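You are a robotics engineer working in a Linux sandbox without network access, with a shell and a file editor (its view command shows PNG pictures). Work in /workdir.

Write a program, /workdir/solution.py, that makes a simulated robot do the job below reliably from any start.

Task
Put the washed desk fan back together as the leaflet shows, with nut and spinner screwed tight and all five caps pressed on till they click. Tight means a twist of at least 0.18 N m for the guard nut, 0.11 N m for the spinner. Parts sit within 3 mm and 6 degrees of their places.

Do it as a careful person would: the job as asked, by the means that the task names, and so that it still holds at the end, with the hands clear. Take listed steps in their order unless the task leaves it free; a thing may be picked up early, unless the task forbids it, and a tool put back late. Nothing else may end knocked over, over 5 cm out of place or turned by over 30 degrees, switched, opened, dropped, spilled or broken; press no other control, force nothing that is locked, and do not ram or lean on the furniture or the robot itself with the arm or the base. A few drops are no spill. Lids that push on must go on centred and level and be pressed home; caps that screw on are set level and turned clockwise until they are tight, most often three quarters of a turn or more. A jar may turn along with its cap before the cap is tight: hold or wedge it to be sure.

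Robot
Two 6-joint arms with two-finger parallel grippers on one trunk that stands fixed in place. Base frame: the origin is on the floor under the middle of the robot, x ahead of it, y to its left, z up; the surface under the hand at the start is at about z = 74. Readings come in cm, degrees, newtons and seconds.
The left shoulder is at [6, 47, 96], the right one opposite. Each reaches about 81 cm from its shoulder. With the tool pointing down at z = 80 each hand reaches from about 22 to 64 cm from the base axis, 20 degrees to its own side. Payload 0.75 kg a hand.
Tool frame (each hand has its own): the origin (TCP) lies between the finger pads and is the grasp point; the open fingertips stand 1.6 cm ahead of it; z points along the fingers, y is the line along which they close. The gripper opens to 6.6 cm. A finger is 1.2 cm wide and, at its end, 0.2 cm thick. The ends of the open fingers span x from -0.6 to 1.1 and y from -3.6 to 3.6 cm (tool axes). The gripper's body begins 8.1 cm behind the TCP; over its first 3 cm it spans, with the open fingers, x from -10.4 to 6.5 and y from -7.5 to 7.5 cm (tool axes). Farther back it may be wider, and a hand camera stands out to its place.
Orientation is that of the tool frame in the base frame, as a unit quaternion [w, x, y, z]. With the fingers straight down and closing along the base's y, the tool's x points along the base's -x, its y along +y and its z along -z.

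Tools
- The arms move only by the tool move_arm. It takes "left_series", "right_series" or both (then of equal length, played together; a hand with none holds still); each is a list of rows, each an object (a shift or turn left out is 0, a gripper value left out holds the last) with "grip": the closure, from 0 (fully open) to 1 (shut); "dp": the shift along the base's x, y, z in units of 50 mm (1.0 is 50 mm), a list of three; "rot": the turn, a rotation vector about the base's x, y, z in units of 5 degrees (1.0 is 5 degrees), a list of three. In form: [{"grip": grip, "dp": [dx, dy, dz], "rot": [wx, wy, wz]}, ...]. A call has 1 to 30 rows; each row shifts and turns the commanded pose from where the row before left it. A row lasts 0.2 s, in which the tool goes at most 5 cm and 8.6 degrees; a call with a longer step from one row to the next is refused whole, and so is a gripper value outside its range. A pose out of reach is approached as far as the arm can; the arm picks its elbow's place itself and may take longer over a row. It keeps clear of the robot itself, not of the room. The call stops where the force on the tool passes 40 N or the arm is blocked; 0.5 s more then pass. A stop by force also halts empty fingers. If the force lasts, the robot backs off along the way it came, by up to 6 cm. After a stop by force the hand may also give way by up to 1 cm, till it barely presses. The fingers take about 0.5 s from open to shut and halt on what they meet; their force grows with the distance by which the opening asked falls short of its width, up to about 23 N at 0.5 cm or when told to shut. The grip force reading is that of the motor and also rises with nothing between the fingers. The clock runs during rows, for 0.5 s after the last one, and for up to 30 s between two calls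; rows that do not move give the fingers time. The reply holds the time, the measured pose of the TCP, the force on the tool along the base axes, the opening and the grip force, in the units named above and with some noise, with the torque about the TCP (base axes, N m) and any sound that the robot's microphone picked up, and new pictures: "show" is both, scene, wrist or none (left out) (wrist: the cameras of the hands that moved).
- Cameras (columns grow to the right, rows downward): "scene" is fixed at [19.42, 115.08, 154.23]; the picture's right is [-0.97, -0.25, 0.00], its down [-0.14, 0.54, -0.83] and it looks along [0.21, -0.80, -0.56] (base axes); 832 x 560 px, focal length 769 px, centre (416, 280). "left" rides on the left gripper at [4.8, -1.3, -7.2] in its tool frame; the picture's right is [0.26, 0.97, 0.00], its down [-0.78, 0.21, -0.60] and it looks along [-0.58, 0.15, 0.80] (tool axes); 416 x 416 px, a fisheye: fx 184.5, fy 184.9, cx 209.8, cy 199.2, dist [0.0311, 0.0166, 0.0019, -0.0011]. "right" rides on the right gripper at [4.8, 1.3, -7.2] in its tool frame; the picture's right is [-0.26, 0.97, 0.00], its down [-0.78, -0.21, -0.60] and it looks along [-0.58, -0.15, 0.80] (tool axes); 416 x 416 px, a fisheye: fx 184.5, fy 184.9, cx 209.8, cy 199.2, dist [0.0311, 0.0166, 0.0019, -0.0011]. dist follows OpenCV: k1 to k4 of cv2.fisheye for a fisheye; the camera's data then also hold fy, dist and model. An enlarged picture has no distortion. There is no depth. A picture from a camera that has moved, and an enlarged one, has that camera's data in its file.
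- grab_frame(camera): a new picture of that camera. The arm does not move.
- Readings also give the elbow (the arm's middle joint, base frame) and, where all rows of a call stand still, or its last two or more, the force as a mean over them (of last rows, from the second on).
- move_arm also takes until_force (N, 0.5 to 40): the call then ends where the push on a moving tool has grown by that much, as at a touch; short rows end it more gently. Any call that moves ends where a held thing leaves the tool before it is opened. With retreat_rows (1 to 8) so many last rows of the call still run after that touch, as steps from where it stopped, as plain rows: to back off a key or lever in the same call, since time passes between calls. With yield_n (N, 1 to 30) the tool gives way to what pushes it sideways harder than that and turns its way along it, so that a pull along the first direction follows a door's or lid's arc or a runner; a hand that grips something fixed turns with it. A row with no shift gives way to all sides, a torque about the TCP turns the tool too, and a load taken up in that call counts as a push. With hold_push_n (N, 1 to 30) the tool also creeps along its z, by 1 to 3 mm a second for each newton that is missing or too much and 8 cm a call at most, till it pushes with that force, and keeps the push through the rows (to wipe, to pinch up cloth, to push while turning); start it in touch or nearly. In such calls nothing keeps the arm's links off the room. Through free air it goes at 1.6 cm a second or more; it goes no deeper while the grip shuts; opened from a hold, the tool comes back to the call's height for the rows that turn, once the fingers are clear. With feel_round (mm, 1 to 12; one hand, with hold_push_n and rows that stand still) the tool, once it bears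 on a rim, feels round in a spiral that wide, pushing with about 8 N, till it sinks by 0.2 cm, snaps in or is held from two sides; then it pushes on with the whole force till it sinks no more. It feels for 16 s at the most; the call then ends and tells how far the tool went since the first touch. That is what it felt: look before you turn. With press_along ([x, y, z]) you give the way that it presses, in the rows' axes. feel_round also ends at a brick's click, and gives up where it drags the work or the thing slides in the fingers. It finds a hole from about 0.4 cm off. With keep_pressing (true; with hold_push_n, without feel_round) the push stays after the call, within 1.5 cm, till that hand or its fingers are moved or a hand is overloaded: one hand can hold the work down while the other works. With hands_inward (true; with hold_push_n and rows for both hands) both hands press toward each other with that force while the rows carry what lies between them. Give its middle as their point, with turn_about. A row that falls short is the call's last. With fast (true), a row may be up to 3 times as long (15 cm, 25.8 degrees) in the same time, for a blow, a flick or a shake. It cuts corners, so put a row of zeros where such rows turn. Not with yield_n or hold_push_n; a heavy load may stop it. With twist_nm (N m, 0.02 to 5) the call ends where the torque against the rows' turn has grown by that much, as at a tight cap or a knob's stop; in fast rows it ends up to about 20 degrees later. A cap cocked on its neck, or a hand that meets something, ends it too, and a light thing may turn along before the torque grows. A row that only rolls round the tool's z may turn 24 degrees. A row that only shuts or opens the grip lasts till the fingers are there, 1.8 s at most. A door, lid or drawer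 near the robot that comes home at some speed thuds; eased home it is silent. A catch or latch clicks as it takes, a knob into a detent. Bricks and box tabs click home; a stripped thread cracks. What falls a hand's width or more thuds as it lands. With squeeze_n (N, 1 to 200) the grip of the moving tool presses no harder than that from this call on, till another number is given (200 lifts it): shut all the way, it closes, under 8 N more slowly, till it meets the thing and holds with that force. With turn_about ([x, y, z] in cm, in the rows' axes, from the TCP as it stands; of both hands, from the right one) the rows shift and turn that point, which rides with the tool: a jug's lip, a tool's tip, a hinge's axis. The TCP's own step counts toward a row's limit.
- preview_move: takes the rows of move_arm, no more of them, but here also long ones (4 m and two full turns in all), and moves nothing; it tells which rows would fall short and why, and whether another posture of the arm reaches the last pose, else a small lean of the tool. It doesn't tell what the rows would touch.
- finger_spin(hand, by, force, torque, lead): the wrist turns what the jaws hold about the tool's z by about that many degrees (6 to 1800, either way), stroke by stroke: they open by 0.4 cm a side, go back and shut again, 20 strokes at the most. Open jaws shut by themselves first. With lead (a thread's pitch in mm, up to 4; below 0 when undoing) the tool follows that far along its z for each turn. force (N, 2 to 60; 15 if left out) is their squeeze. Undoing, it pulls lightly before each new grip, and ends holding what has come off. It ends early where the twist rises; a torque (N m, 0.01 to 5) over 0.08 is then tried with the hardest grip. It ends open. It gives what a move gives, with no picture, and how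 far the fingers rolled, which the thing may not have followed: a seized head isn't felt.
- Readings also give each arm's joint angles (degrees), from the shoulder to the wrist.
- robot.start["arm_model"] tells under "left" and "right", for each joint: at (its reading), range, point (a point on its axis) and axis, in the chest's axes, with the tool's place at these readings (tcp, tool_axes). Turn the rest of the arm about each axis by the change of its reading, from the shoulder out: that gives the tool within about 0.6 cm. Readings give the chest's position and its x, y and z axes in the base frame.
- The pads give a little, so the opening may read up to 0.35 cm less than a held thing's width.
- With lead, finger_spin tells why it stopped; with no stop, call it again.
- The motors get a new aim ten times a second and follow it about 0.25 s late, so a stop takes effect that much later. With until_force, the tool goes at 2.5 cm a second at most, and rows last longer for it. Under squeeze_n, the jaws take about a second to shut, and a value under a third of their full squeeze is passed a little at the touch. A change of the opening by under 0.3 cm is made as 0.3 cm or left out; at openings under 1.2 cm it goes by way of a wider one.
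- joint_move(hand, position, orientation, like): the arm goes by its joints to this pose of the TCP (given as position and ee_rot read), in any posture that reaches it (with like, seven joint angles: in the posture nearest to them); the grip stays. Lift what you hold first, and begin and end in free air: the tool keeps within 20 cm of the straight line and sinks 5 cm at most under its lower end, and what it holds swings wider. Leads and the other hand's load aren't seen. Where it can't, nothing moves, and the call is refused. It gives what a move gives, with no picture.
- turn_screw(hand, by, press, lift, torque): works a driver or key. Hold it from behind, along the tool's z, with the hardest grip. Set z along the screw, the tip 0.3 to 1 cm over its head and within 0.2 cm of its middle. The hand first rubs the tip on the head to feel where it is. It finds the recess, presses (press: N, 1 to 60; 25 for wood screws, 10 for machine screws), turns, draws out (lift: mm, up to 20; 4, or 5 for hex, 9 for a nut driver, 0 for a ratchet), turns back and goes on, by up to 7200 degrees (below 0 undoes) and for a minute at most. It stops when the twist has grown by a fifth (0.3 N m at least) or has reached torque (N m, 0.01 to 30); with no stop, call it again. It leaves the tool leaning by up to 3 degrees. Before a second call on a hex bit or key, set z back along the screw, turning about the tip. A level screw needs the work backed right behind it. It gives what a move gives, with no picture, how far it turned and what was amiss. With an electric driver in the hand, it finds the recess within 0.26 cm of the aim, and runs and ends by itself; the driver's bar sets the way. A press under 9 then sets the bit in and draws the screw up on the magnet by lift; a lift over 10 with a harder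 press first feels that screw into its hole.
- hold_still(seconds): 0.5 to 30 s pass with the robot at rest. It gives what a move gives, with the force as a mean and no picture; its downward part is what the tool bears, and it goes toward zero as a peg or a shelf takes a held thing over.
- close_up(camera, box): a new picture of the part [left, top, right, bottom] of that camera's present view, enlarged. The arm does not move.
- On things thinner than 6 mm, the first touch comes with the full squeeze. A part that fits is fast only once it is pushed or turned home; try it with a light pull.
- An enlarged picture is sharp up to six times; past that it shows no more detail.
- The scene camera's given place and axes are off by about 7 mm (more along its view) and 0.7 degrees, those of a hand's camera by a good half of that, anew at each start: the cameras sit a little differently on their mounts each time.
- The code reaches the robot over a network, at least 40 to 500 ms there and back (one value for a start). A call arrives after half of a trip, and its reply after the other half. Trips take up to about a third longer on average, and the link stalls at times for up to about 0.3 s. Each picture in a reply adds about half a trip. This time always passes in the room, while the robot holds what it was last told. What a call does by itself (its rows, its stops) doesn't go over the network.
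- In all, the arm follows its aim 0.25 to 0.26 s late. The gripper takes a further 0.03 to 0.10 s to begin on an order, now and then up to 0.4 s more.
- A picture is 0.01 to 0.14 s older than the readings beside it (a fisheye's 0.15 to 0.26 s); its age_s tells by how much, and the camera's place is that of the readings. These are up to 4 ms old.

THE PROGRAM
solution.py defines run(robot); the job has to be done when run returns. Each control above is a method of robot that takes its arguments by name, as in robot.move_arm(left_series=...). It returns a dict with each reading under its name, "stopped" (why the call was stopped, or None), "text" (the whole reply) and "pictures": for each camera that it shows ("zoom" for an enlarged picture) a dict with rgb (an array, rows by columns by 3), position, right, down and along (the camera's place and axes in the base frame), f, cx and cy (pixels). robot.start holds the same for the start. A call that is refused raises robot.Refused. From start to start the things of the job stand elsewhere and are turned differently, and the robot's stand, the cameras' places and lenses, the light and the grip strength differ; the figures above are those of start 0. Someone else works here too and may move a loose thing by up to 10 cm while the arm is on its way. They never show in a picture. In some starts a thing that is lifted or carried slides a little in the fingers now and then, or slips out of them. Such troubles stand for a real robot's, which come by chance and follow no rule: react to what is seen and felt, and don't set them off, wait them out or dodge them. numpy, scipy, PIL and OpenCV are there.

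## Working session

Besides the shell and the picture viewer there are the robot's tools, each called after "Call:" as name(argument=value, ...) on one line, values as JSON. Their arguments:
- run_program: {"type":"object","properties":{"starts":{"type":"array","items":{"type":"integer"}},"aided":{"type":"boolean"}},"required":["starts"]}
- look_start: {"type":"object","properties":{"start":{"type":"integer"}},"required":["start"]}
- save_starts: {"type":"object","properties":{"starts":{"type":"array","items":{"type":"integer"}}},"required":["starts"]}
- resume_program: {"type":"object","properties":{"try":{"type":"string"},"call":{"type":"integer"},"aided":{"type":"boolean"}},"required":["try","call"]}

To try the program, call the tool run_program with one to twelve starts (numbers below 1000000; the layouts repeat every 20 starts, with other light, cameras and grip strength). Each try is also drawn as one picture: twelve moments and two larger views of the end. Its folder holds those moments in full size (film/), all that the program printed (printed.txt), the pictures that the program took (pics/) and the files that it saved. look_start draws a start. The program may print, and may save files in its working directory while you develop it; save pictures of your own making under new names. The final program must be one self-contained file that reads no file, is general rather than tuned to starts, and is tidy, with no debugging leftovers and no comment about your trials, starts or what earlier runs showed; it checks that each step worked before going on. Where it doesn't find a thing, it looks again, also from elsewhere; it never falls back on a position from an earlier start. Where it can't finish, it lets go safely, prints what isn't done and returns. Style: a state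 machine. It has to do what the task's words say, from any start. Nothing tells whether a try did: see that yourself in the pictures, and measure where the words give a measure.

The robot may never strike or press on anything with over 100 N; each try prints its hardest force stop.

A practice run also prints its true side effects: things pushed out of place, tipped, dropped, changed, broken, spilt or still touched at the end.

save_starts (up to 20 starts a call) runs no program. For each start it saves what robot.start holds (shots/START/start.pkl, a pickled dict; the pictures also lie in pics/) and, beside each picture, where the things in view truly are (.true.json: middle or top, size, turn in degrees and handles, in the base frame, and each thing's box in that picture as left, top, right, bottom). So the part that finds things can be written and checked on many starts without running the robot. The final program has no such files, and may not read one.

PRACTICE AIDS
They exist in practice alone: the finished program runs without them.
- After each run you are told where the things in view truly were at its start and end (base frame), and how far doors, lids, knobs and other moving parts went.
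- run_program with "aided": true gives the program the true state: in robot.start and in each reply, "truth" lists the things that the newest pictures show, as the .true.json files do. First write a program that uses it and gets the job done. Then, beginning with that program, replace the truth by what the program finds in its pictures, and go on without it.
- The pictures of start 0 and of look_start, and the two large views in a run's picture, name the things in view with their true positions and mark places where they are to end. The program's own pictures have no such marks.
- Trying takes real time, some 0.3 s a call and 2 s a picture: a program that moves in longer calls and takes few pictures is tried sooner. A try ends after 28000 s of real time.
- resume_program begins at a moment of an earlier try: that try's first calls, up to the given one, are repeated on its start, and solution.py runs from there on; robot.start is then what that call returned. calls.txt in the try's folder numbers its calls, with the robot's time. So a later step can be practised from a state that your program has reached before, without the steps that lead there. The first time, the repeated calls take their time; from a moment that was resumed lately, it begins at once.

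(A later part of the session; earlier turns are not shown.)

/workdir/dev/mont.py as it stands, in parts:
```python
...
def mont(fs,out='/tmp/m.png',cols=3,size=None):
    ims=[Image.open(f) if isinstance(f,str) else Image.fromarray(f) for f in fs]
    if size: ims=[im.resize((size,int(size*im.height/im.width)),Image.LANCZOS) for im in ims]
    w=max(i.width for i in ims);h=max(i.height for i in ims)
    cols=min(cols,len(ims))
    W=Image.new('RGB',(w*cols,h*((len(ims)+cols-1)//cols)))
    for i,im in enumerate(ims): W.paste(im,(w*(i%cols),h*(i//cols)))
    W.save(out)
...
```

```bash
cd /workdir/dev; cat p5_eye.py p6_hand.py
```

```text
# ---------------------------------------------------------------- looking

EASY_STRETCH = 53.0


class Eye:
    """The camera on one hand. Poses are given in the room unless said otherwise."""

    def __init__(self, arm):
        self.arm, self.link = arm, arm.link
        self.lens = View(self.link.readings["pictures"][arm.side])
        fingers = Fit([self.lens], partial(fingers_outline, arm.opening), arm.mount.inv(), [0.4] * 3 + [0.3] * 3)
        if fingers.share > 0.4:
            arm.mount = fingers.pose.inv()

    def view(self, picture):
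        view = View(picture)
        for piece in hand_pieces(self.arm.opening)[:4]:
            view.hide(self.arm.mount.inv()(piece))
        return view

    def wide(self):
        return self.view(self.link.call("grab_frame", camera=self.arm.side)["pictures"][self.arm.side])

    def close(self, points, margin=0.12):
        """An enlarged picture that takes in these points."""
        seen = self.arm.camera.inv()(points)
        flat = np.clip(seen[:, :2] / np.maximum(seen[:, 2:], 0.1), -1.8, 1.8)
        middle, half = (flat.min(0) + flat.max(0)) / 2, max(np.ptp(flat, axis=0).max() * (0.5 + margin), 0.19)
        corners = self.lens.project(box(middle[0] + [-half, half], middle[1] + [-half, half], [1])) + 0.5
        frame = [corners[:2, 0].max(), corners[::2, 1].max(), corners[2:, 0].min(), corners[1::2, 1].min()]
        size = len(self.lens.rgb)
        low = np.clip(frame[:2], 0, size - 30)
        frame = np.r_[low, np.clip(frame[2:], low + 30, size)]
        return self.view(self.link.call("close_up", camera=self.arm.side, box=frame.tolist())["pictures"]["zoom"])

    def viewpoint(self, point, distance, swing=0.0, lean=10.0):
        """A pose of the hand from which the camera sees point past the fingers."""
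        chain, past_fingers = self.arm.chain, 12
        outward = heading(point - chain.shoulder)
        place = point - distance * hand_axes(outward + swing, lean + past_fingers)[:, 2]
        while True:
            axes = hand_axes(heading(point - place), angle_between(point - place, -UP) - past_fingers)
            pose = Pose(axes, place - axes @ self.arm.mount.p)
            if chain.stretch(pose) < EASY_STRETCH:
                return pose
            place = place - unit(chain.to_wrist(pose) * [1, 1, 0.3])

    def fit(self, views, outline, guess, slack, yaws=(0,)):
        """The best fit from these turns of the guess; its place is the pose in the room."""
        camera = self.arm.camera
        best = max((Fit(views, outline, camera.inv() @ guess @ Pose(turn_z(yaw)), slack) for yaw in yaws),
                   key=lambda fit: fit.share)
        best.place = camera @ best.pose
        trace(self, views, outline, guess, best)  #dev
        return best

    def recognise(self, part, wide, guess):
        """Fit a part whose place is known roughly, and whose turn not at all."""
        views = [wide, self.close(guess(part.hull), 0.12 if part.square else 0.3)]
        if not part.square:
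            fit = self.fit(views, part.outline, guess, [0.4, 0.4, 0.05, 0.3, 0.3, 0])
            return self.fit(views[1:], part.outline, fit.place, [0.1, 0.1, 0.1, 0.3, 0.3, 0])
        fit = self.fit(views[:1], part.outline, guess, [1.2, 1.2, 1.5, 4, 4, 12], (0, 30, 60))
        fit = self.fit(views, part.outline, fit.place, [0.5, 0.5, 0.8, 3, 3, 5], np.arange(7) * 90 / 7)
        return self.fit(views, part.outline, fit.place, [0.2, 0.2, 0.4, 2, 2, 2])

    def spots(self, part, wide):
        """Where a picture suggests that this part lies, the likeliest place first."""
        floor = TABLE if part is MOTOR else TABLE + TRAY_FLOOR
        places, scores = Plan(wide, self.arm.camera, floor + part.level).spots(part.cue, part.inner, part.outer)
        return places[scores > part.clear] + UP * floor

    def find(self, part, wide, allowed=lambda place: True):
        """The fit of a part that lies in view, or None."""
        for place in list(filter(allowed, self.spots(part, wide)))[:4]:
            fit = self.recognise(part, wide, Pose(p=place))
            if fit.share > 0.62 and fit.count > 40 and fit.place.tilt < 15:
                return fit
        return None


class Calibration:
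    """Finds each arm's joint offsets and the turn of its camera from parts seen from several postures."""

    SPREAD = np.array([1.5, 0.5, 0.5, 3, 1.5, 2.5, 0.3, 0.3, 0.3])

    def __init__(self, arms):
        self.arms, self.mounts = arms, [arm.mount for arm in arms]
        self.landmarks, self.sightings = [], []

    def add(self, arm, fit):
        near = [i for i, mark in enumerate(self.landmarks) if norm(mark.p - fit.place.p) < 6]
        if not near:
            self.landmarks.append(fit.place.levelled())
        index = near[0] if near else len(self.landmarks) - 1
        seen = arm.camera.inv() @ fit.place.squared_with(self.landmarks[index])
        self.sightings.append((self.arms.index(arm), index, arm.q, seen, np.hypot(fit.doubt, [0.04] * 3 + [0.15] * 3)))

    def unpack(self, x):
        of_arms, of_landmarks = x[:18].reshape(2, 9), x[18:].reshape(-1, 4)
        mounts = [mount.turned(turn(np.radians(v[6:])), np.zeros(3)) for mount, v in zip(self.mounts, of_arms)]
        marks = [Pose(mark.R @ turn_z(v[3]), mark.p + v[:3]) for mark, v in zip(self.landmarks, of_landmarks)]
        return of_arms[:, :6], mounts, marks

    def misfit(self, x):
        offsets, mounts, marks = self.unpack(x)
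        errors = [x / np.r_[self.SPREAD, self.SPREAD, [10] * 4 * len(marks)],
                  [(mark.p[2] - TABLE - TRAY_FLOOR / 2) / 0.5 for mark in marks]]
        for a, index, q, seen, doubt in self.sightings:
            error = marks[index].inv() @ self.arms[a].chain.pose(q + offsets[a]) @ mounts[a] @ seen
            errors.append(np.r_[error.p, np.degrees(rotvec(error.R))] / doubt)
        return np.concatenate(errors)

    def solve(self):
        x = np.zeros(18 + 4 * len(self.landmarks))
        for loss in ("soft_l1", "cauchy"):
            x = least_squares(self.misfit, x, loss=loss, f_scale=2.0, max_nfev=25).x
        offsets, mounts, marks = self.unpack(x)
        for arm, offset, mount in zip(self.arms, offsets, mounts):
            arm.offset, arm.mount = offset, mount
        note('calib', x[:9], x[9:18], [np.r_[m.p, m.yaw] for m in marks], 'res', np.sqrt((self.misfit(x)[len(x) + len(marks):].reshape(-1, 6) ** 2).mean(0)))  #dev
        self.landmarks = marks


# ---------------------------------------------------------------- handling

def surface(corners, n=4):
    """Points all over the convex body with these corners."""
    steps = np.linspace(0, 0.5, n)[:, None, None, None]
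    return np.unique((corners[:, None] * steps + corners[None] * (1 - steps)).reshape(-1, 3), axis=0)


def clearance(points, obstacles):
    """How far these points keep from obstacles, which are columns: x, y, top, radius."""
    obstacles = np.array([[0, 0, TABLE + 1.4, 1e3], *obstacles])
    beside = level_distance(points[:, None], obstacles[:, :3]) - obstacles[:, 3]
    return float(np.maximum(beside, points[:, None, 2] - obstacles[:, 2]).min())


def grasp_pose(point, azimuth, lean):
    """The hand with its pads across the upright line through point, and its lowest corner at that height."""
    axes = hand_axes(azimuth, lean)
    on_line, lowest = axes @ [0.33 + 0.012 * lean, 0, 1.6], axes @ [0.82, 0, 1.6]
    return Pose(axes, point - [on_line[0], on_line[1], lowest[2]])


class Hand(Arm):
    """An arm with its camera and what it holds: load is that part's pose in the tool's axes."""

    def __init__(self, link, side):
        super().__init__(link, side)
        self.eye = Eye(self)
        self.span = self.opening
        self.part = self.load = None

    def outward(self, point):
        return heading(point - self.chain.shoulder)

    def least_lean(self, point, swing=0.0, stretch=EASY_STRETCH):
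        """The lean that it takes to grasp at point."""
        azimuth = self.outward(point) + swing
        return next((lean for lean in range(0, 60, 2)
                     if self.chain.stretch(grasp_pose(point, azimuth, lean)) < stretch), 60)

    def body(self, opening):
        return np.vstack([surface(piece, 3) for piece in hand_pieces(opening)])

    def raised(self, pose, height):
        """The pose lifted to this height, and drawn in where the arm would stretch too far."""
        limit = max(self.chain.stretch(pose), EASY_STRETCH) + 0.5
        pose = pose.shifted(UP * max(height - pose.p[2], 0))
        while self.chain.stretch(pose) > limit:
            pose = pose.shifted(-0.3 * toward(self.outward(pose.p)))
        return pose

    def go(self, goal, obstacles, **options):
        """Travel to goal, as high up as it takes to pass the obstacles."""
        points = self.body(self.opening)
        if self.part:
            points = np.vstack([points, self.load(surface(self.part.hull, 3))])
        for height in (0, 84, 88, 92, 95, 98, 101, 104):
            up, over = self.raised(self.tool, height), self.raised(goal, height)
            way = np.linspace(self.chain.posture(up), self.chain.posture(over), 14)
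            gaps = [clearance(self.chain.pose(q)(points), obstacles) for q in way]
            if min(gaps) > 1.5:
                break
        if norm(up.p - self.tool.p) > 0.1:
            self.glide(up, 1.5)
        self.travel(over, **options)
        if norm(over.p - goal.p) > 0.1:
            self.glide(goal, 1.5)

    def park(self, obstacles):
        self.go(Pose(hand_axes(0, 0), self.chain.shoulder + [32, 0, 6]), obstacles)

    def nudge(self, goal, body, drop=0.0, spread=0.0):
        """One fine step of a body that rides with the tool: the wrist brings it over goal, the shoulder lowers it."""
        tool, jacobian = self.chain.links(self.q + self.offset)
        now = tool @ body
        moves = jacobian[:3] + np.radians(np.cross(jacobian[3:].T, now.p - tool.p)).T
        level = np.vstack([moves[:2], np.radians(jacobian[5]) * spread])
        step = np.zeros(6)
        step[1] = -drop / moves[2, 1]
        miss = np.r_[(goal.p - now.p)[:2], np.radians(wrap(goal.yaw - now.yaw)) * spread] - level @ step
        wrist = level[:, 3:]
        step[3:] = wrist.T @ np.linalg.solve(wrist @ wrist.T + 0.002 * np.eye(3), miss)
        self.check(self.follow([self.q + step], free=False))

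    def settle(self, goal, body=Pose(), spread=0.0, within=0.04):
        """Bring a body that rides with the tool exactly to goal, through free air."""
        tool_goal = goal @ body.inv()
        self.glide(tool_goal.shifted(UP * 0.1), 0.6)
        for _ in range(5):
            now = self.tool @ body
            above = now.p[2] - goal.p[2]
            off = level_distance(now.p, goal.p) + abs(np.radians(wrap(goal.yaw - now.yaw))) * spread
            note('      settle', now.p - goal.p, wrap(now.yaw - goal.yaw), angle_between(now.axis, goal.axis))  #dev
            if off < within and abs(above) < 0.1:
                break
            self.nudge(goal, body, above if abs(above) > 0.08 else 0, spread)

    def set_jaws(self, opening, **options):
        self.check(self.send([self.aim] * 2, grip=float(np.clip(1 - opening / self.span, 0, 1)), **options))

    def grip(self, part, place, width, squeeze=200):
        """Shut the jaws on a part that lies at place."""
        self.set_jaws(0, squeeze_n=squeeze)
        note('   grip', part.name, self.opening, self.reading('finger_force'))  #dev
        if not width - 0.38 < self.opening < width + 0.35:
            raise Trouble(f"the jaws did not close on the {part.name}")
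        self.part, self.load = part, self.tool.inv() @ place

    def release(self, by=1.0):
        self.part = self.load = None
        self.set_jaws(self.opening + by)
```

```bash
cd /workdir/dev; cat p7_job.py; cat logw.py mk.py tr.py lib.py; cat shapes_par.py | tail -30
```

```text
# ---------------------------------------------------------------- the job

class Job:
    def __init__(self, robot):
        self.link = Link(robot)
        self.left, self.right = self.hands = [Hand(self.link, side) for side in ("left", "right")]
        self.places = {}
        self.fitted = {}

    def obstacles(self, but=None):
        columns = []
        for part, place in self.places.items():
            if part is not but:
                columns.append([*place(UP * part.height), part.radius])
        return columns

    def search(self, hand, part):
        """Look for a part from one place after another."""
        inward = -np.sign(hand.chain.shoulder[1])
        views = [Pose(hand_axes(inward * a, lean), hand.chain.shoulder + toward(inward * a) * reach + UP * 4)
                 for a, reach, lean in ((30, 48, 0), (48, 50, 5), (15, 46, 0), (62, 48, 0), (40, 36, 0))]
        if part is MOTOR:
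            views = views[1:] + views[:1]
        if part in self.places:
            views.insert(0, hand.eye.viewpoint(self.places[part](UP * part.height / 2), 24, 0, 0))
        for view in views:
            hand.go(view, self.obstacles())
            fit = hand.eye.find(part, hand.eye.wide())
            if fit:
                self.places[part] = fit.place
                return fit
        raise Trouble(f"the {part.name} is not to be found")

    def survey(self):
        for hand in self.hands:
            hand.synchronise()
        calibration = Calibration(self.hands)
        for hand, other, guard in ((self.right, self.left, FRONT_GUARD), (self.left, self.right, REAR_GUARD)):
            other.park(self.obstacles())
            for part, views in ((guard, ((35, 25), (-35, 20), (0, -5))), (MOTOR, ((-30, 15), (0, 35), (30, 20)))):
                calibration.add(hand, self.search(hand, part))
                for swing, lean in views:
                    hand.go(hand.eye.viewpoint(self.places[part](UP * part.height / 2), 23, swing, lean), self.obstacles())
                    wide = hand.eye.wide()
                    guess = self.places[part]
                    spots = [p for p in hand.eye.spots(part, wide) if level_distance(p, guess.p) < 5]
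                    views = [wide, hand.eye.close(guess(part.hull))]
                    fit = hand.eye.fit(views[:1], part.outline, guess, [1, 1, 1, 3, 3, 2])
                    fit = hand.eye.fit(views, part.outline, fit.place, [0.3, 0.3, 0.5, 2, 2, 2])
                    if fit.share < 0.66 and spots:
                        fit = hand.eye.recognise(part, wide, Pose(p=spots[0]))
                    if fit.share > 0.62:
                        calibration.add(hand, fit)
                calibration.solve()
                self.places[part] = min(calibration.landmarks, key=lambda mark: norm(mark.p - self.places[part].p))
        truth('fan motor', 'rear guard', 'front guard')  #dev
        return "bring_fan"

    def working_place(self, hand):
        """A free spot on the table where both hands reach the fan with ease."""
        fan = self.places[MOTOR].p
        hand.go(hand.eye.viewpoint(fan - [10, 0, 0], 30, 0, -5), self.obstacles())
        plan = Plan(hand.eye.wide(), hand.camera, TABLE)
        rgb = cv2.GaussianBlur(plan.rgb, (0, 0), 1.0)
        away = level_distance(plan.PLACES, fan)
        table = np.median(rgb[plan.seen & (abs(away - 8.5) < 1)], 0)
        taken = ((greenness(rgb) > greenness(table) + 0.12) | (redness(rgb) > redness(table) + 0.18)
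                 | (blueness(rgb) > blueness(table) + 0.3) | (brightness(rgb) < brightness(table) - 1.0) | ~plan.seen)
        room = ndimage.distance_transform_edt(~taken | (away < 8.5)) * plan.CELL
        reach = np.maximum(level_distance(plan.PLACES, self.left.chain.shoulder),
                           level_distance(plan.PLACES, self.right.chain.shoulder) + 6)
        cost = np.where(room > 7.8, np.maximum(reach, 58) + 0.1 * away - 0.2 * np.minimum(room, 11), np.inf) + 100 * (away > 25)
        best = np.unravel_index(cost.argmin(), cost.shape)
        im = plan.rgb.astype(np.uint8); im[taken] //= 2; cv2.circle(im, (int(best[1]), int(best[0])), 29, (255, 0, 0)); cv2.imwrite('place.png', im[::-1, ::-1, ::-1])  #dev
        return plan.PLACES[best] + UP * fan[2]

    def sight(self, hand, part, guess, slack=(0.3, 0.3, 0.2, 0.5, 0.5, 2), least=0.55, wide=True):
        views = [hand.eye.wide()] * wide + [hand.eye.close(guess(part.hull))]
        fit = hand.eye.fit(views, part.outline, guess, slack)
        if fit.share < least:
            raise Trouble(f"the {part.name} is not where it was")
        return fit.place

    def bring_fan(self):
        fan = self.places[MOTOR]
        hand, other = sorted(self.hands, key=lambda h: level_distance(h.chain.shoulder, fan.p))
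        other.park(self.obstacles())
        spot = self.working_place(hand)
        goal = Pose(turn_z(self.right.outward(spot)), spot).squared_with(fan)
        spin = wrap(goal.yaw - fan.yaw)
        azimuth = hand.outward(fan.p)
        lean = max(hand.least_lean(fan(UP * 14), 0, 52), hand.least_lean(goal(UP * 14), azimuth + spin - hand.outward(spot), 52))
        note('bring', hand.side, fan.p, goal.p, spin, lean)  #dev
        hand.go(grasp_pose(fan(UP * 17) - 2 * toward(azimuth), azimuth, lean), self.obstacles())
        fan = self.sight(hand, MOTOR, fan)
        hand.set_jaws(3)
        hand.settle(grasp_pose(fan(UP * 12.5), azimuth, lean), within=0.08)
        hand.grip(MOTOR, fan, 0.8)
        weight = -7 * UP
        for place in (fan.shifted(UP * 0.9), goal.shifted(UP * 0.9), goal.shifted(UP * 0.1)):
            hand.glide(place @ hand.load.inv(), 0.4, free=False, load=-weight)
            note('carry', (hand.tool @ hand.load).p, hand.reading('force'), hand.opening); truth('fan motor')  #dev
        hand.glide(goal @ hand.load.inv(), 0.1, free=False)
        hand.release(6)
        hand.glide(hand.tool.shifted(UP * 4.5 - 2 * toward(azimuth + spin)))
        self.places[MOTOR] = self.sight(hand, MOTOR, goal, [0.6, 0.6, 0.1, 0.5, 0.5, 6])
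        truth('fan motor')  #dev
        return "rear_guard"

    def rear_guard(self):
        hand = self.left
        self.right.park(self.obstacles())
        fan = self.places[MOTOR]
        hand.go(hand.eye.viewpoint(fan(UP * 10), 17, 0, 10), self.obstacles())
        fan = self.places[MOTOR] = self.sight(hand, MOTOR, fan)
        guard = self.search(hand, REAR_GUARD).place

        def awkward(angle):
            return max(abs(wrap(guard.yaw + angle - hand.outward(guard.p) - 180)),
                       abs(wrap(fan.yaw + angle - hand.outward(fan.p), 90)))

        angle = min((a for a in (np.arange(28) + 0.5) * 360 / 28 if abs(wrap(a - 45, 90)) > 20), key=awkward)
        grasp = grasp_pose(toward(angle) * 8.6 + UP * 2.7, angle - 90, 0)
        seat = Pose(turn_z(fan.yaw), fan(UP * 10)).squared_with(Pose(turn_z(hand.outward(fan.p) + 180 - angle)))
        note('rear', angle, awkward(angle), grasp.inv().p)  #dev
        hand.set_jaws(1.8)
        hand.go((guard @ grasp).shifted(UP * 5), self.obstacles())
        guard = self.sight(hand, REAR_GUARD, guard).levelled()
        hand.settle(guard @ grasp, within=0.08)
        hand.grip(REAR_GUARD, guard, 0.6)
        del self.places[REAR_GUARD]
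        hand.glide(hand.tool.shifted(UP * 3), 0.5)
        slack = [0.3, 0.3, 0.6, 4, 4, 2]
        hand.load = hand.tool.inv() @ self.sight(hand, REAR_GUARD, hand.tool @ hand.load, slack)
        truth('rear guard')  #dev
        hand.go(seat.shifted(UP * 7) @ hand.load.inv(), self.obstacles())
        for height in (2.6, 0.7):
            hand.load = hand.tool.inv() @ self.sight(hand, REAR_GUARD, hand.tool @ hand.load, slack)
            hand.settle(seat.shifted(UP * height), hand.load, 2.0)
            truth('rear guard', 'fan motor')  #dev
        hand.load = hand.tool.inv() @ self.sight(hand, REAR_GUARD, hand.tool @ hand.load, slack)
        self.sight(hand, MOTOR, fan, [0.1, 0.1, 0.05, 0.2, 0.2, 0.2], 0)
        for _ in range(5):
            hand.nudge(seat, hand.load, 0.2, 2.0)
            note('down', (hand.tool @ hand.load).p - seat.p, hand.reading('force'))  #dev
        self.sight(hand, REAR_GUARD, hand.tool @ hand.load, slack)
        truth('rear guard', 'fan motor')  #dev
        hand.release()
        hand.glide(hand.tool.shifted(UP * 5))
        self.places[REAR_GUARD] = self.sight(hand, REAR_GUARD, seat, slack)
        truth('rear guard', 'fan motor')  #dev
        return "done"

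    def fetch(self, hand, part, height, lean):
        place = self.search(hand, part).place
        azimuth = hand.outward(place.p)
        hand.set_jaws(2 * part.radius + 1.6)
        hand.go(grasp_pose(place(UP * (part.height + 2)), azimuth, lean), self.obstacles())
        place = self.sight(hand, part, place, [0.15, 0.15, 0.1, 0.2, 0.2, 0], 0.3, False).levelled()
        hand.settle(grasp_pose(place(UP * height), azimuth, lean), within=0.06)
        hand.grip(part, place, 2 * part.radius)
        del self.places[part]
        hand.glide(hand.tool.shifted(UP * 2.5), 0.5)
        self.held(hand)

    def held(self, hand):
        place = self.sight(hand, hand.part, hand.tool @ hand.load, [0.15, 0.15, 0.15, 3, 3, 0], 0.3, False)
        hand.load = hand.tool.inv() @ place
        note('   held', hand.load.p, hand.load.axis)  #dev
        return place

    def over(self, hand, point, swing=0):
        """The held round part upright at point."""
        axes = hand.load.inv().R
        return Pose(turn_z(hand.outward(point) + swing + 90 - heading(axes[:, 1])), point)

    def nut(self):
        hand = self.left
        fan = self.places[MOTOR].levelled()
        lean = hand.least_lean(fan(UP * 11), 30, 54)
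        note('lean', lean)  #dev
        self.fetch(hand, NUT, 0.3, lean)
        hand.go(self.over(hand, fan(UP * 17), 30) @ hand.load.inv(), self.obstacles())
        self.held(hand)
        hand.settle(self.over(hand, fan(UP * 12.4), 30), hand.load)
        self.held(hand)
        truth('guard nut', 'fan motor')  #dev
        seat = self.over(hand, fan(UP * 10.35), 30)
        for _ in range(8):
            now = hand.tool @ hand.load
            hand.glide(seat.shifted(UP * (now.p[2] - seat.p[2] - 0.3)) @ hand.load.inv(), 0.1, free=False)
            note('down', (hand.tool @ hand.load).p - seat.p, hand.reading('force')); truth('guard nut')  #dev
        self.held(hand)
        return "screw"

    def screw(self):
        hand = self.left
        lean, half = 24, 60
        limits = [0.12, 0.2, 0.3, 0.4, 0.6, 0.9]
        nut = self.held(hand).levelled()
        for i in range(30):
            hand.part = None
            def arc(a, b, step):
                path, q = [], hand.q + hand.offset
                for x in np.linspace(a, b, int(abs(b - a) / step) + 2)[1:]:
                    q = hand.chain.solve(grasp_pose(nut(UP * 0.3), x, lean), q)
                    path.append(q - hand.offset)
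                return path
            out = hand.outward(nut.p)
            hand.set_jaws(6.6)
            hand.follow(arc(out + wrap(heading(hand.tool.R[:, 1]) - 90 - out), out + half, 8), relax=False)
            if i % 2:
                nut = self.sight(hand, NUT, nut, [0.15, 0.15, 0.1, 0.2, 0.2, 0], 0.3, False).levelled()
            hand.follow(arc(out + half, out + half - 4, 2))
            note('regrasp', hand.tool.p - grasp_pose(nut(UP * 0.3), out + half - 4, lean).p)
            hand.grip(NUT, nut, 5.2)
            start = hand.tool
            reply = hand.follow(arc(out + half - 4, out - half, 4.2), free=False, load=-3 * UP, relax=False, twist_nm=limits[0])
            note('stroke', i, limits[0], wrap(hand.tool.yaw - start.yaw), (hand.tool @ hand.load).p - nut.p, hand.reading('force'), hand.reading('wrist_torque')); truth('guard nut', 'fan motor')  #dev
            if reply["stopped"]:
                print(reply['text'][-250:])
                limits.pop(0)
                if not limits: break
                snapshot(self, 'stop')
        return "done"


def run(robot):
    job, state = restore(BLOB, Spy(robot)) if BLOB else (Job(Spy(robot)), "survey")
    try:
        while state != "done":
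            snapshot(job, state)
            state = getattr(job, state)()
        snapshot(job, state)
    except Exception:
        traceback.print_exc()
    save()

import pickle,time,traceback,io,base64,zlib
np.set_printoptions(suppress=True,linewidth=200,precision=2)
LOG=[];TRACE=[];BASE=[0];T0=time.time()
class Spy:
    def __init__(s,r): s.r=r; s.start=r.start; s.Refused=r.Refused; LOG.append(('start',{},r.start))
    def __getattr__(s,n):
        def f(**k):
            r=getattr(s.r,n)(**k); LOG.append((n,k,r))
            if r.get('stopped') or r.get('sound'): note('   !',n,r.get('stopped'),r.get('sound'))
            for t in r.get('truth',[]): TRUTH[t['name']]=t
            return r
        return f
TRUTH={}
def truth(*names):
    for t in next((r['truth'] for n,k,r in LOG[::-1] if r.get('truth')),[]):
        if t['name'] in names: note('   truth',t['name'],t['centre'],t['yaw'],t['tilt'],t['foot_top_z'])
def note(*a): print(f'[{BASE[0]+len(LOG)-1}]',*[round(float(x),2) if isinstance(x,(float,np.floating)) else x for x in a])
def trace(eye,views,outline,guess,fit):
    name=getattr(outline,'func',outline).__name__.replace('_outline','')
    v=views[-1];im=cv2.resize(v.rgb.clip(0,255).astype(np.uint8),None,fx=1.5,fy=1.5,interpolation=cv2.INTER_CUBIC)
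    cv2.drawContours(im,cv2.findContours(cv2.resize(v.hidden,None,fx=1.5,fy=1.5),cv2.RETR_LIST,cv2.CHAIN_APPROX_NONE)[0],-1,(255,255,0),1)
    s=EdgeScan(v,fit.edges,fit.pose,3)
    if len(s.pixels):
        for u,a,b in zip(s.pixels,*s.nearest(1.)): cv2.circle(im,tuple(int(x) for x in np.rint(((u+.5)*1.5-.5)*8)),7,(0,255,0) if abs(a)<1 and b>.2 else (255,0,255),-1,cv2.LINE_AA,3)
    text=f'{BASE[0]+len(LOG)-1} {name} {fit.share:.2f}'
    cv2.putText(im,text,(3,20),0,.7,(0,0,0),4); cv2.putText(im,text,(3,20),0,.7,(255,255,255),1)
    TRACE.append((BASE[0]+len(LOG)-1,name,eye.arm.side,cv2.imencode('.jpg',im[...,::-1])[1].tobytes(),fit.pose.R,fit.pose.p,fit.share,fit.place.R,fit.place.p,eye.arm.mount.R,eye.arm.mount.p))
    note('     fit',name,fit.share,fit.count,fit.place.p,'d',fit.place.p-guess.p,'tilt',fit.place.tilt,'yaw',fit.place.yaw)
def save():
    pickle.dump(LOG,open('log.pkl','wb')); pickle.dump(TRACE,open('trace.pkl','wb')); print('wall',round(time.time()-T0),'cpu',round(time.process_time()))
class Packer(pickle.Pickler):
    def persistent_id(s,o):
        if isinstance(o,Spy): return 'ROBOT'
        if isinstance(o,Part) or (callable(o) and globals().get(getattr(o,'__name__',''),None) is o): return next(k for k,v in globals().items() if v is o)
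def snapshot(job,state):
    for h in job.hands: h.eye.lens.rgb=np.zeros((416,1),np.uint8)
    r=job.link.readings; job.link.readings={k:v for k,v in r.items() if k not in('pictures','truth')}
    with open(f'state_{BASE[0]+len(LOG)-1}_{state}.pkl','wb') as f: Packer(f).dump((job,state,BASE[0]+len(LOG)-1))
    job.link.readings=r; note('=== state',state,'t',r['time_s'])
def restore(blob,robot):
    class U(pickle.Unpickler):
        def persistent_load(s,k): return robot if k=='ROBOT' else globals()[k]
    job,state,BASE[0]=U(io.BytesIO(zlib.decompress(base64.b64decode(blob)))).load(); job.link.readings.update(robot.start); return job,FORCE or state
#!/usr/bin/env python3
"""mk.py [state.pkl [state name]] -> dev build"""
import sys,glob,base64,zlib,py_compile
parts=sorted(glob.glob('/workdir/dev/p[1-9]_*.py'))
src=[open(f).read() for f in parts]
blob=base64.b64encode(zlib.compress(open(sys.argv[1],'rb').read())).decode() if len(sys.argv)>1 else ''
s=''.join(src[:4])+open('/workdir/dev/logw.py').read()+f'BLOB={blob!r}\nFORCE={sys.argv[2] if len(sys.argv)>2 else None!r}\n'+''.join(src[4:])
open('/workdir/solution.py','w').write(s); py_compile.compile('/workdir/solution.py',doraise=True); print('built',len(s))
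#!/usr/bin/env python3
"""tr.py run first last [cols] -> montage of traced fits (last fit per call+name)"""
import sys,pickle,cv2,numpy as np
sys.path.insert(0,'/workdir/dev'); from mont import mont
T=pickle.load(open(sys.argv[1]+'/trace.pkl','rb')); sel=sys.argv[2]
if '-' in sel: a,b=map(int,sel.split('-')); ok=lambda t:a<=t[0]<=b
elif sel[0].isdigit(): ok=lambda t:t[0] in map(int,sel.split(','))
else: ok=lambda t:t[1] in sel.split(',')
d={(t[0],t[1]):t for t in T if ok(t)}
ims=[cv2.imdecode(np.frombuffer(t[3],np.uint8),1)[...,::-1].copy() for t in d.values()][:20]
cols=3 if len(ims)<=6 else 4 if len(ims)<=12 else 5
mont(ims,cols=cols,size=1560//cols)
import sys,pickle,glob,os,time
for f in sorted(glob.glob('/workdir/dev/p[1-9]_*.py')): exec(compile(open(f).read(),f,'exec'))
sys.path.insert(0,'/workdir/dev')
from mont import mont
np.set_printoptions(suppress=True,linewidth=200,precision=2)
def draw(view,items=(),scale=2,text=None):
    im=cv2.resize(view.rgb.clip(0,255).astype(np.uint8),None,fx=scale,fy=scale,interpolation=cv2.INTER_CUBIC)
    cs,_=cv2.findContours(cv2.resize(view.hidden,None,fx=scale,fy=scale),cv2.RETR_LIST,cv2.CHAIN_APPROX_NONE); cv2.drawContours(im,cs,-1,(255,255,0),1)
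    for shape,pose in items:
        s=EdgeScan(view,shape(pose.inv().p).edges(),pose,3); 
        if not len(s.pixels): continue
        o,q=s.nearest(1.)
        for u,a,b in zip(s.pixels,o,q):
            cv2.circle(im,tuple(int(x) for x in np.rint(((u+.5)*scale-.5)*8)),8 if scale>1 else 5,(0,255,0) if abs(a)<1 and b>.2 else (255,0,255),-1,cv2.LINE_AA,3)
    if text: cv2.putText(im,text,(3,16),0,.5,(0,0,0),3); cv2.putText(im,text,(3,16),0,.5,(255,255,255),1)
    return im
PT={'fan motor':MOTOR,'rear guard':REAR_GUARD,'front guard':FRONT_GUARD,'guard nut':NUT,'spinner':SPINNER,'centre cap':CENTRE_CAP,'locking cap':LOCKING_CAP,'fan rotor':ROTOR}
def tpose(t):
    p=np.array([t['centre'][0],t['centre'][1],74. if t['name']=='fan motor' else 74.36])
    return Pose(turn_z(t['yaw']),p)
class Dummy: pass
def load(run):
    L=pickle.load(open(run+'/log.pkl','rb')); r=Dummy(); r.start=L[0][2]; link=Link(r)
    arms={s:Arm(link,s) for s in('left','right')}; eyes={s:Eye(a) for s,a in arms.items()}
    return L,link,arms,eyes
    a=np.arange(112)*360/112
    o.round_wall(d.f_out,0,d.f_z1,LIGHT,112,seen=abs(wrap(a-45,90))>6)
    o.round_wall(d.f_in,0,d.f_z1,LIGHT,112,hole=True)
    o.cylinder(d.f_pl,d.f_p0,d.f_p1,LIGHT,56)
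    o.cylinder(d.f_hub,d.f_p1,d.f_h1,ANY,40)
    for a in 45.+90*np.arange(4):
        at=toward(a)*d.f_eye
        o.round_wall(d.f_eo,0,d.f_z1,LIGHT,20,at=at,seen=abs(wrap(np.arange(20)*18-a))<130)
        o.round_wall(d.f_ei,0,d.f_z1,LIGHT,10,at=at,hole=True)
    for out in toward(FW[1]+np.arange(FW[0])*360/FW[0]):
        k=out*d.f_kr+UP*d.f_kz
        o.wire(out*2.4+UP*d.f_wz,k,4); o.wire(k,out*d.f_er+UP*d.f_ez,2)
    return o
def nut_shape(eye):
    o=Outline(eye)
    o.round_wall(d.n_out,0,d.n_h,ANY,90); o.flanks(d.n_out,0,d.n_h,ANY,5)
    o.round_wall(d.n_in,0,d.n_h,ANY,60,hole=True)
    return o
def spinner_shape(eye):
    o=Outline(eye); o.cylinder(d.s_r,0,d.s_h,ANY,80); return o
def centre_shape(eye):
    o=Outline(eye); o.cylinder(d.c_r,0,d.c_h,BLUE,90); o.circle(d.c_t,d.c_h1,ANY,60); return o
def cap_shape(eye):
    o=Outline(eye); o.cylinder(d.l_r,0,d.l_h,RED,60); o.circle(d.l_t,d.l_h1,ANY,40); return o
def rotor_shape(eye):
    o=Outline(eye); o.cylinder(d.o_r,0,d.o_h,ANY,60); o.circle(d.o_t,d.o_h1,ANY,50); o.circle(d.o_b,d.o_h1,DARK,30); return o
D.update(m_b0=0.1,m_b1=0.85,m_body=3.59,m_body0=6.5,m_body1=9.87,m_top=10,m_sq=1.69,m_sq1=10.2,m_neck=1.445,m_neck1=11.55,m_sh=0.4,m_sh1=15.85,m_tip=0.29,m_col=0.7,m_col1=12.1,m_by=-5.2,m_br=0.8,m_bz=2.08,
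 r_in=8.3,r_z0=3.2,r_z1=3.6,r_hub=3.6,r_h1=0.35,r_sq=1.78,r_tab=10.68,r_tw=0.87,r_pin=9.8,r_pr=0.3,r_p1=4.86,r_kr=7.21,r_kz=0.756,r_wz=0.276,r_er=8.587,r_ez=3.455,
 f_in=8.3,f_z1=0.4,f_eye=9.8,f_eo=0.9,f_ei=0.385,f_pl=2.4,f_p0=3.4,f_p1=3.7,f_hub=1.6,f_h1=4.58,f_kr=7.39,f_kz=2.753,f_wz=3.59,f_er=8.7,f_ez=0.384)
RW[:]=[28,0]
```

View /workdir/start0/pics/000_scene.png

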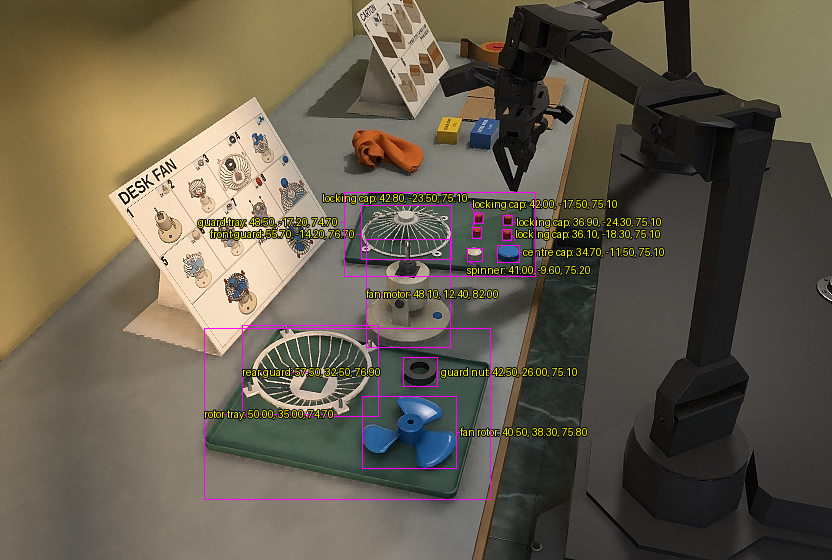

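```bash
cd /workdir; ls runs; ls runs/001*/ runs/001*/pics | head -50; ls runs/002*/pics | head -30; cat shots/0/*.true.json | head -c 3000; ls shots/0
```

```text
002_start0
003_start0
004_start0
005_start0
005_start12
005_start8
006_start1
006_start10
006_start14
006_start3
007_start13
007_start4
008_start13
009_start6
010_start22
010_start31
010_start36
010_start37
011_start25
012_start25
013_start25
000_left.json
000_left.png
000_right.json
000_right.png
000_scene.json
000_scene.png
001_zoom.json
001_zoom.png
002_zoom.json
002_zoom.png
003_zoom.json
003_zoom.png
004_zoom.json
004_zoom.png
005_zoom.json
005_zoom.png
006_zoom.json
006_zoom.png
007_zoom.json
007_zoom.png
008_zoom.json
008_zoom.png
009_zoom.json
009_zoom.png
010_zoom.json
010_zoom.png
011_zoom.json
011_zoom.png
013_zoom.json
013_zoom.png
pics
start.pklls: cannot access 'runs/001*/': No such file or directory
ls: cannot access 'runs/001*/pics': No such file or directory
cat: 'shots/0/*.true.json': No such file or directory
```

```bash
cd /workdir; tail -60 runs/013_start25/printed.txt | cut -c1-220
```

```text
[333] regrasp [-0.01 -0.01 -0.03]
[334]    grip guard nut 5.12 21.0
[335] stroke 15 0.12 -113.21 [ 0.27  0.29 -0.22] [-12.2, 14.9, 2.2] [-0.42, -0.36, 0.65]
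[335]    truth fan motor [35.7, -1.3, 82.0] 73.0 0 [74.0, 90.0]
[335]    truth guard nut [35.7, -1.3, 85.0] 83.0 0 [84.3, 85.7]
[338] regrasp [ 0.03 -0.02 -0.06]
[339]    grip guard nut 5.08 21.4
[340] stroke 16 0.12 -113.76 [ 0.25  0.24 -0.21] [-10.5, 13.3, 0.8] [-0.28, -0.26, 0.56]
[340]    truth fan motor [35.7, -1.3, 82.0] -18.0 0 [74.0, 90.0]
[340]    truth guard nut [35.7, -1.3, 85.0] -9.0 0 [84.3, 85.7]
[344]      fit nut 0.44 228 [35.55 -1.25 84.34] d [ 0.09 -0.04  0.02] tilt 0.04 yaw -166.52
[345] regrasp [-0.01  0.01 -0.18]
[346]    grip guard nut 5.08 20.9
[347] stroke 17 0.12 -113.71 [ 0.22  0.2  -0.16] [-12.2, 12.4, 1.5] [-0.09, -0.47, 0.55]
[347]    truth fan motor [35.9, -1.1, 82.0] -89.0 0 [74.0, 90.0]
[347]    truth guard nut [35.9, -1.1, 85.0] -99.0 0 [84.3, 85.7]
[350] regrasp [-0.04 -0.02  0.03]
[351]    grip guard nut 5.04 21.3
[352] stroke 18 0.12 -113.35 [ 0.25  0.24 -0.34] [-11.2, 12.5, 2.7] [-0.37, -0.33, 0.65]
[352]    truth fan motor [35.8, -1.4, 82.0] -177.0 0 [74.0, 90.0]
[352]    truth guard nut [35.8, -1.4, 85.0] 173.0 0 [84.3, 85.7]
[356]      fit nut 0.45 228 [35.64 -1.31 84.32] d [ 0.09 -0.06 -0.02] tilt 0.06 yaw -166.52
[357] regrasp [ 0.11 -0.07 -0.18]
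[358]    grip guard nut 5.08 21.2
[359] stroke 19 0.12 -113.27 [ 0.32  0.31 -0.12] [-11.8, 12.8, 1.9] [-0.19, -0.23, 0.66]
[359]    truth fan motor [36.0, -1.0, 82.0] 100.0 0 [74.0, 90.0]
[359]    truth guard nut [36.0, -1.0, 85.0] 83.0 0 [84.3, 85.7]
[362] regrasp [-0.08 -0.03 -0.13]
[363]    grip guard nut 5.08 20.8
[364] stroke 20 0.12 -114.05 [ 0.38  0.37 -0.19] [-12.2, 14.1, 1.0] [-0.27, -0.45, 0.54]
[364]    truth fan motor [36.1, -1.3, 82.0] 13.0 0 [74.0, 90.0]
[364]    truth guard nut [36.1, -1.4, 85.0] -8.0 0 [84.3, 85.7]
[368]      fit nut 0.45 228 [35.91 -1.27 84.32] d [0.27 0.03 0.01] tilt 0.04 yaw -166.52
[369] regrasp [ 0.09 -0.08  0.11]
[370]    grip guard nut 5.08 21.0
[371] stroke 21 0.12 -113.67 [-0.08  0.07 -0.32] [-12.1, 12.1, 2.7] [-0.11, -0.23, 0.67]
[371]    truth fan motor [35.8, -1.5, 82.0] -75.0 0 [74.0, 90.0]
[371]    truth guard nut [35.8, -1.5, 85.0] -96.0 0 [84.3, 85.7]
[374] regrasp [-0.04  0.17 -0.16]
[375]    grip guard nut 5.08 20.8
[376]    ! move_arm stopped in row 20 (left hand): the torque grew by the amount asked; the commanded pose is now the measured one None
[376] stroke 22 0.12 -72.26 [-0.47 -0.68 -0.17] [5.4, -6.5, 3.5] [0.2, 0.27, -0.03]
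[376]    truth fan motor [35.0, -0.1, 82.0] -105.0 0 [74.0, 90.0]
[376]    truth guard nut [35.0, -0.1, 85.0] -126.0 0 [84.3, 85.7]
l's z of: [140.0, -200.0]
chest position: [-0.01, 0.01, 96.0]
chest axes: [[1.0, 0.0, 0.0001], [0.0, 1.0, -0.0001], [-0.0001, 0.0001, 1.0]]
stopped in row 20 (left hand): the torque grew by the amount asked; the commanded pose is now the measured one
[376] === state stop t 812.1
[380]      fit nut 0.08 229 [35.93 -1.51 84.22] d [ 0.02 -0.24 -0.11] tilt 0.02 yaw -166.52
Traceback (most recent call last):
  File "solution.py", line 1305, in run
    state = getattr(job, state)()
  File "solution.py", line 1285, in screw
    nut = self.sight(hand, NUT, nut, [0.15, 0.15, 0.1, 0.2, 0.2, 0], 0.3, False).levelled()
          ~~~~~~~~~~^^^^^^^^^^^^^^^^^^^^^^^^^^^^^^^^^^^^^^^^^^^^^^^^^^^^^^^^^^^^
  File "solution.py", line 1153, in sight
    raise Trouble(f"the {part.name} is not where it was")
<run_path>.Trouble: the guard nut is not where it was
wall 648 cpu 6
```

```bash
cd /workdir; ls runs/002_start0/pics/*.png runs/003_start0/pics/*.png | head -60; python3 -c "
import sys; sys.path.insert(0,'dev')
from mont import mont
import cv2,glob
fs=sorted(glob.glob('runs/002_start0/pics/*zoom.png'))[:12]
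mont([cv2.imread(f)[...,::-1].copy() for f in fs],cols=4,size=390)
"; cat dev/mont.py; cat shots/0/pics/000_scene.true.json | head -c 2500
```

```text
runs/002_start0/pics/000_left.png
runs/002_start0/pics/000_right.png
runs/002_start0/pics/000_scene.png
runs/002_start0/pics/001_zoom.png
runs/002_start0/pics/002_zoom.png
runs/002_start0/pics/003_zoom.png
runs/002_start0/pics/004_zoom.png
runs/002_start0/pics/005_zoom.png
runs/002_start0/pics/006_zoom.png
runs/002_start0/pics/007_zoom.png
runs/002_start0/pics/008_zoom.png
runs/002_start0/pics/009_zoom.png
runs/002_start0/pics/010_zoom.png
runs/002_start0/pics/011_zoom.png
runs/002_start0/pics/013_zoom.png
runs/003_start0/pics/000_left.png
runs/003_start0/pics/000_right.png
runs/003_start0/pics/000_scene.png
runs/003_start0/pics/009_left.png
runs/003_start0/pics/010_zoom.png
runs/003_start0/pics/011_zoom.png
runs/003_start0/pics/054_left.png
runs/003_start0/pics/055_zoom.png
runs/003_start0/pics/058_left.png
runs/003_start0/pics/059_zoom.png
runs/003_start0/pics/062_left.png
runs/003_start0/pics/063_zoom.png
runs/003_start0/pics/064_scene.png
runs/003_start0/pics/065_zoom.png
import sys
from PIL import Image
def mont(fs,out='/tmp/m.png',cols=3,size=None):
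    ims=[Image.open(f) if isinstance(f,str) else Image.fromarray(f) for f in fs]
    if size: ims=[im.resize((size,int(size*im.height/im.width)),Image.LANCZOS) for im in ims]
    w=max(i.width for i in ims);h=max(i.height for i in ims)
    cols=min(cols,len(ims))
    W=Image.new('RGB',(w*cols,h*((len(ims)+cols-1)//cols)))
    for i,im in enumerate(ims): W.paste(im,(w*(i%cols),h*(i//cols)))
    W.save(out)
if __name__=='__main__': mont(sys.argv[2:],cols=int(sys.argv[1]))
{"time_s": 0.0, "things": [{"name": "fan motor", "centre": [48.1, 12.4, 82.0], "size": [14.4, 14.4, 16.0], "yaw": -92.0, "tilt": 0, "foot_top_z": [74.0, 90.0], "box": [366, 239, 450, 347]}, {"name": "rear guard", "centre": [57.5, 32.5, 76.9], "size": [17.8, 17.8, 5.0], "yaw": -90.0, "tilt": 0, "foot_top_z": [74.4, 79.4], "box": [242, 325, 378, 416]}, {"name": "fan rotor", "centre": [40.5, 38.3, 75.8], "size": [12.5, 13.4, 2.8], "yaw": -90.0, "tilt": 0, "foot_top_z": [74.4, 77.2], "box": [362, 396, 456, 468]}, {"name": "front guard", "centre": [55.7, -14.2, 76.7], "size": [17.8, 17.8, 4.7], "yaw": -82.0, "tilt": 0, "foot_top_z": [74.4, 79.1], "box": [361, 205, 451, 259]}, {"name": "guard nut", "centre": [42.5, 26.0, 75.1], "size": [5.2, 5.2, 1.4], "yaw": -90.0, "tilt": 0, "foot_top_z": [74.4, 75.7], "box": [403, 357, 437, 386]}, {"name": "spinner", "centre": [41.0, -9.6, 75.2], "size": [2.8, 2.8, 1.6], "yaw": -82.0, "tilt": 0, "foot_top_z": [74.4, 76.0], "box": [467, 248, 482, 261]}, {"name": "centre cap", "centre": [34.7, -11.5, 75.1], "size": [4.2, 4.2, 1.4], "yaw": -82.0, "tilt": 0, "foot_top_z": [74.4, 75.7], "box": [497, 245, 519, 262]}, {"name": "locking cap", "centre": [42.0, -17.5, 75.1], "size": [1.7, 1.7, 1.5], "yaw": -82.0, "tilt": 0, "foot_top_z": [74.4, 75.9], "box": [472, 227, 481, 238]}, {"name":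 "locking cap", "centre": [42.8, -23.5, 75.1], "size": [1.7, 1.7, 1.5], "yaw": -82.0, "tilt": 0, "foot_top_z": [74.4, 75.9], "box": [474, 213, 483, 223]}, {"name": "locking cap", "centre": [36.1, -18.3, 75.1], "size": [1.7, 1.7, 1.5], "yaw": -82.0, "tilt": 0, "foot_top_z": [74.4, 75.9], "box": [502, 229, 511, 240]}, {"name": "locking cap", "centre": [36.9, -24.3, 75.1], "size": [1.7, 1.7, 1.5], "yaw": -82.0, "tilt": 0, "foot_top_z": [74.4, 75.9], "box": [503, 215, 512, 225]}, {"name": "guard tray", "centre": [48.5, -17.2, 74.7], "size": [27.0, 36.0, 1.4], "yaw": -82.0, "tilt": 0, "foot_top_z": [74.0, 75.4], "box": [344, 192, 535, 276]}, {"name": "rotor tray", "centre": [50.0, 35.0, 74.7], "size": [27.0, 36.0, 1.4], "yaw": -90.0, "tilt": 0, "foot_top_z": [74.0, 75.4], "box": [204, 328, 490, 499]}]}
```

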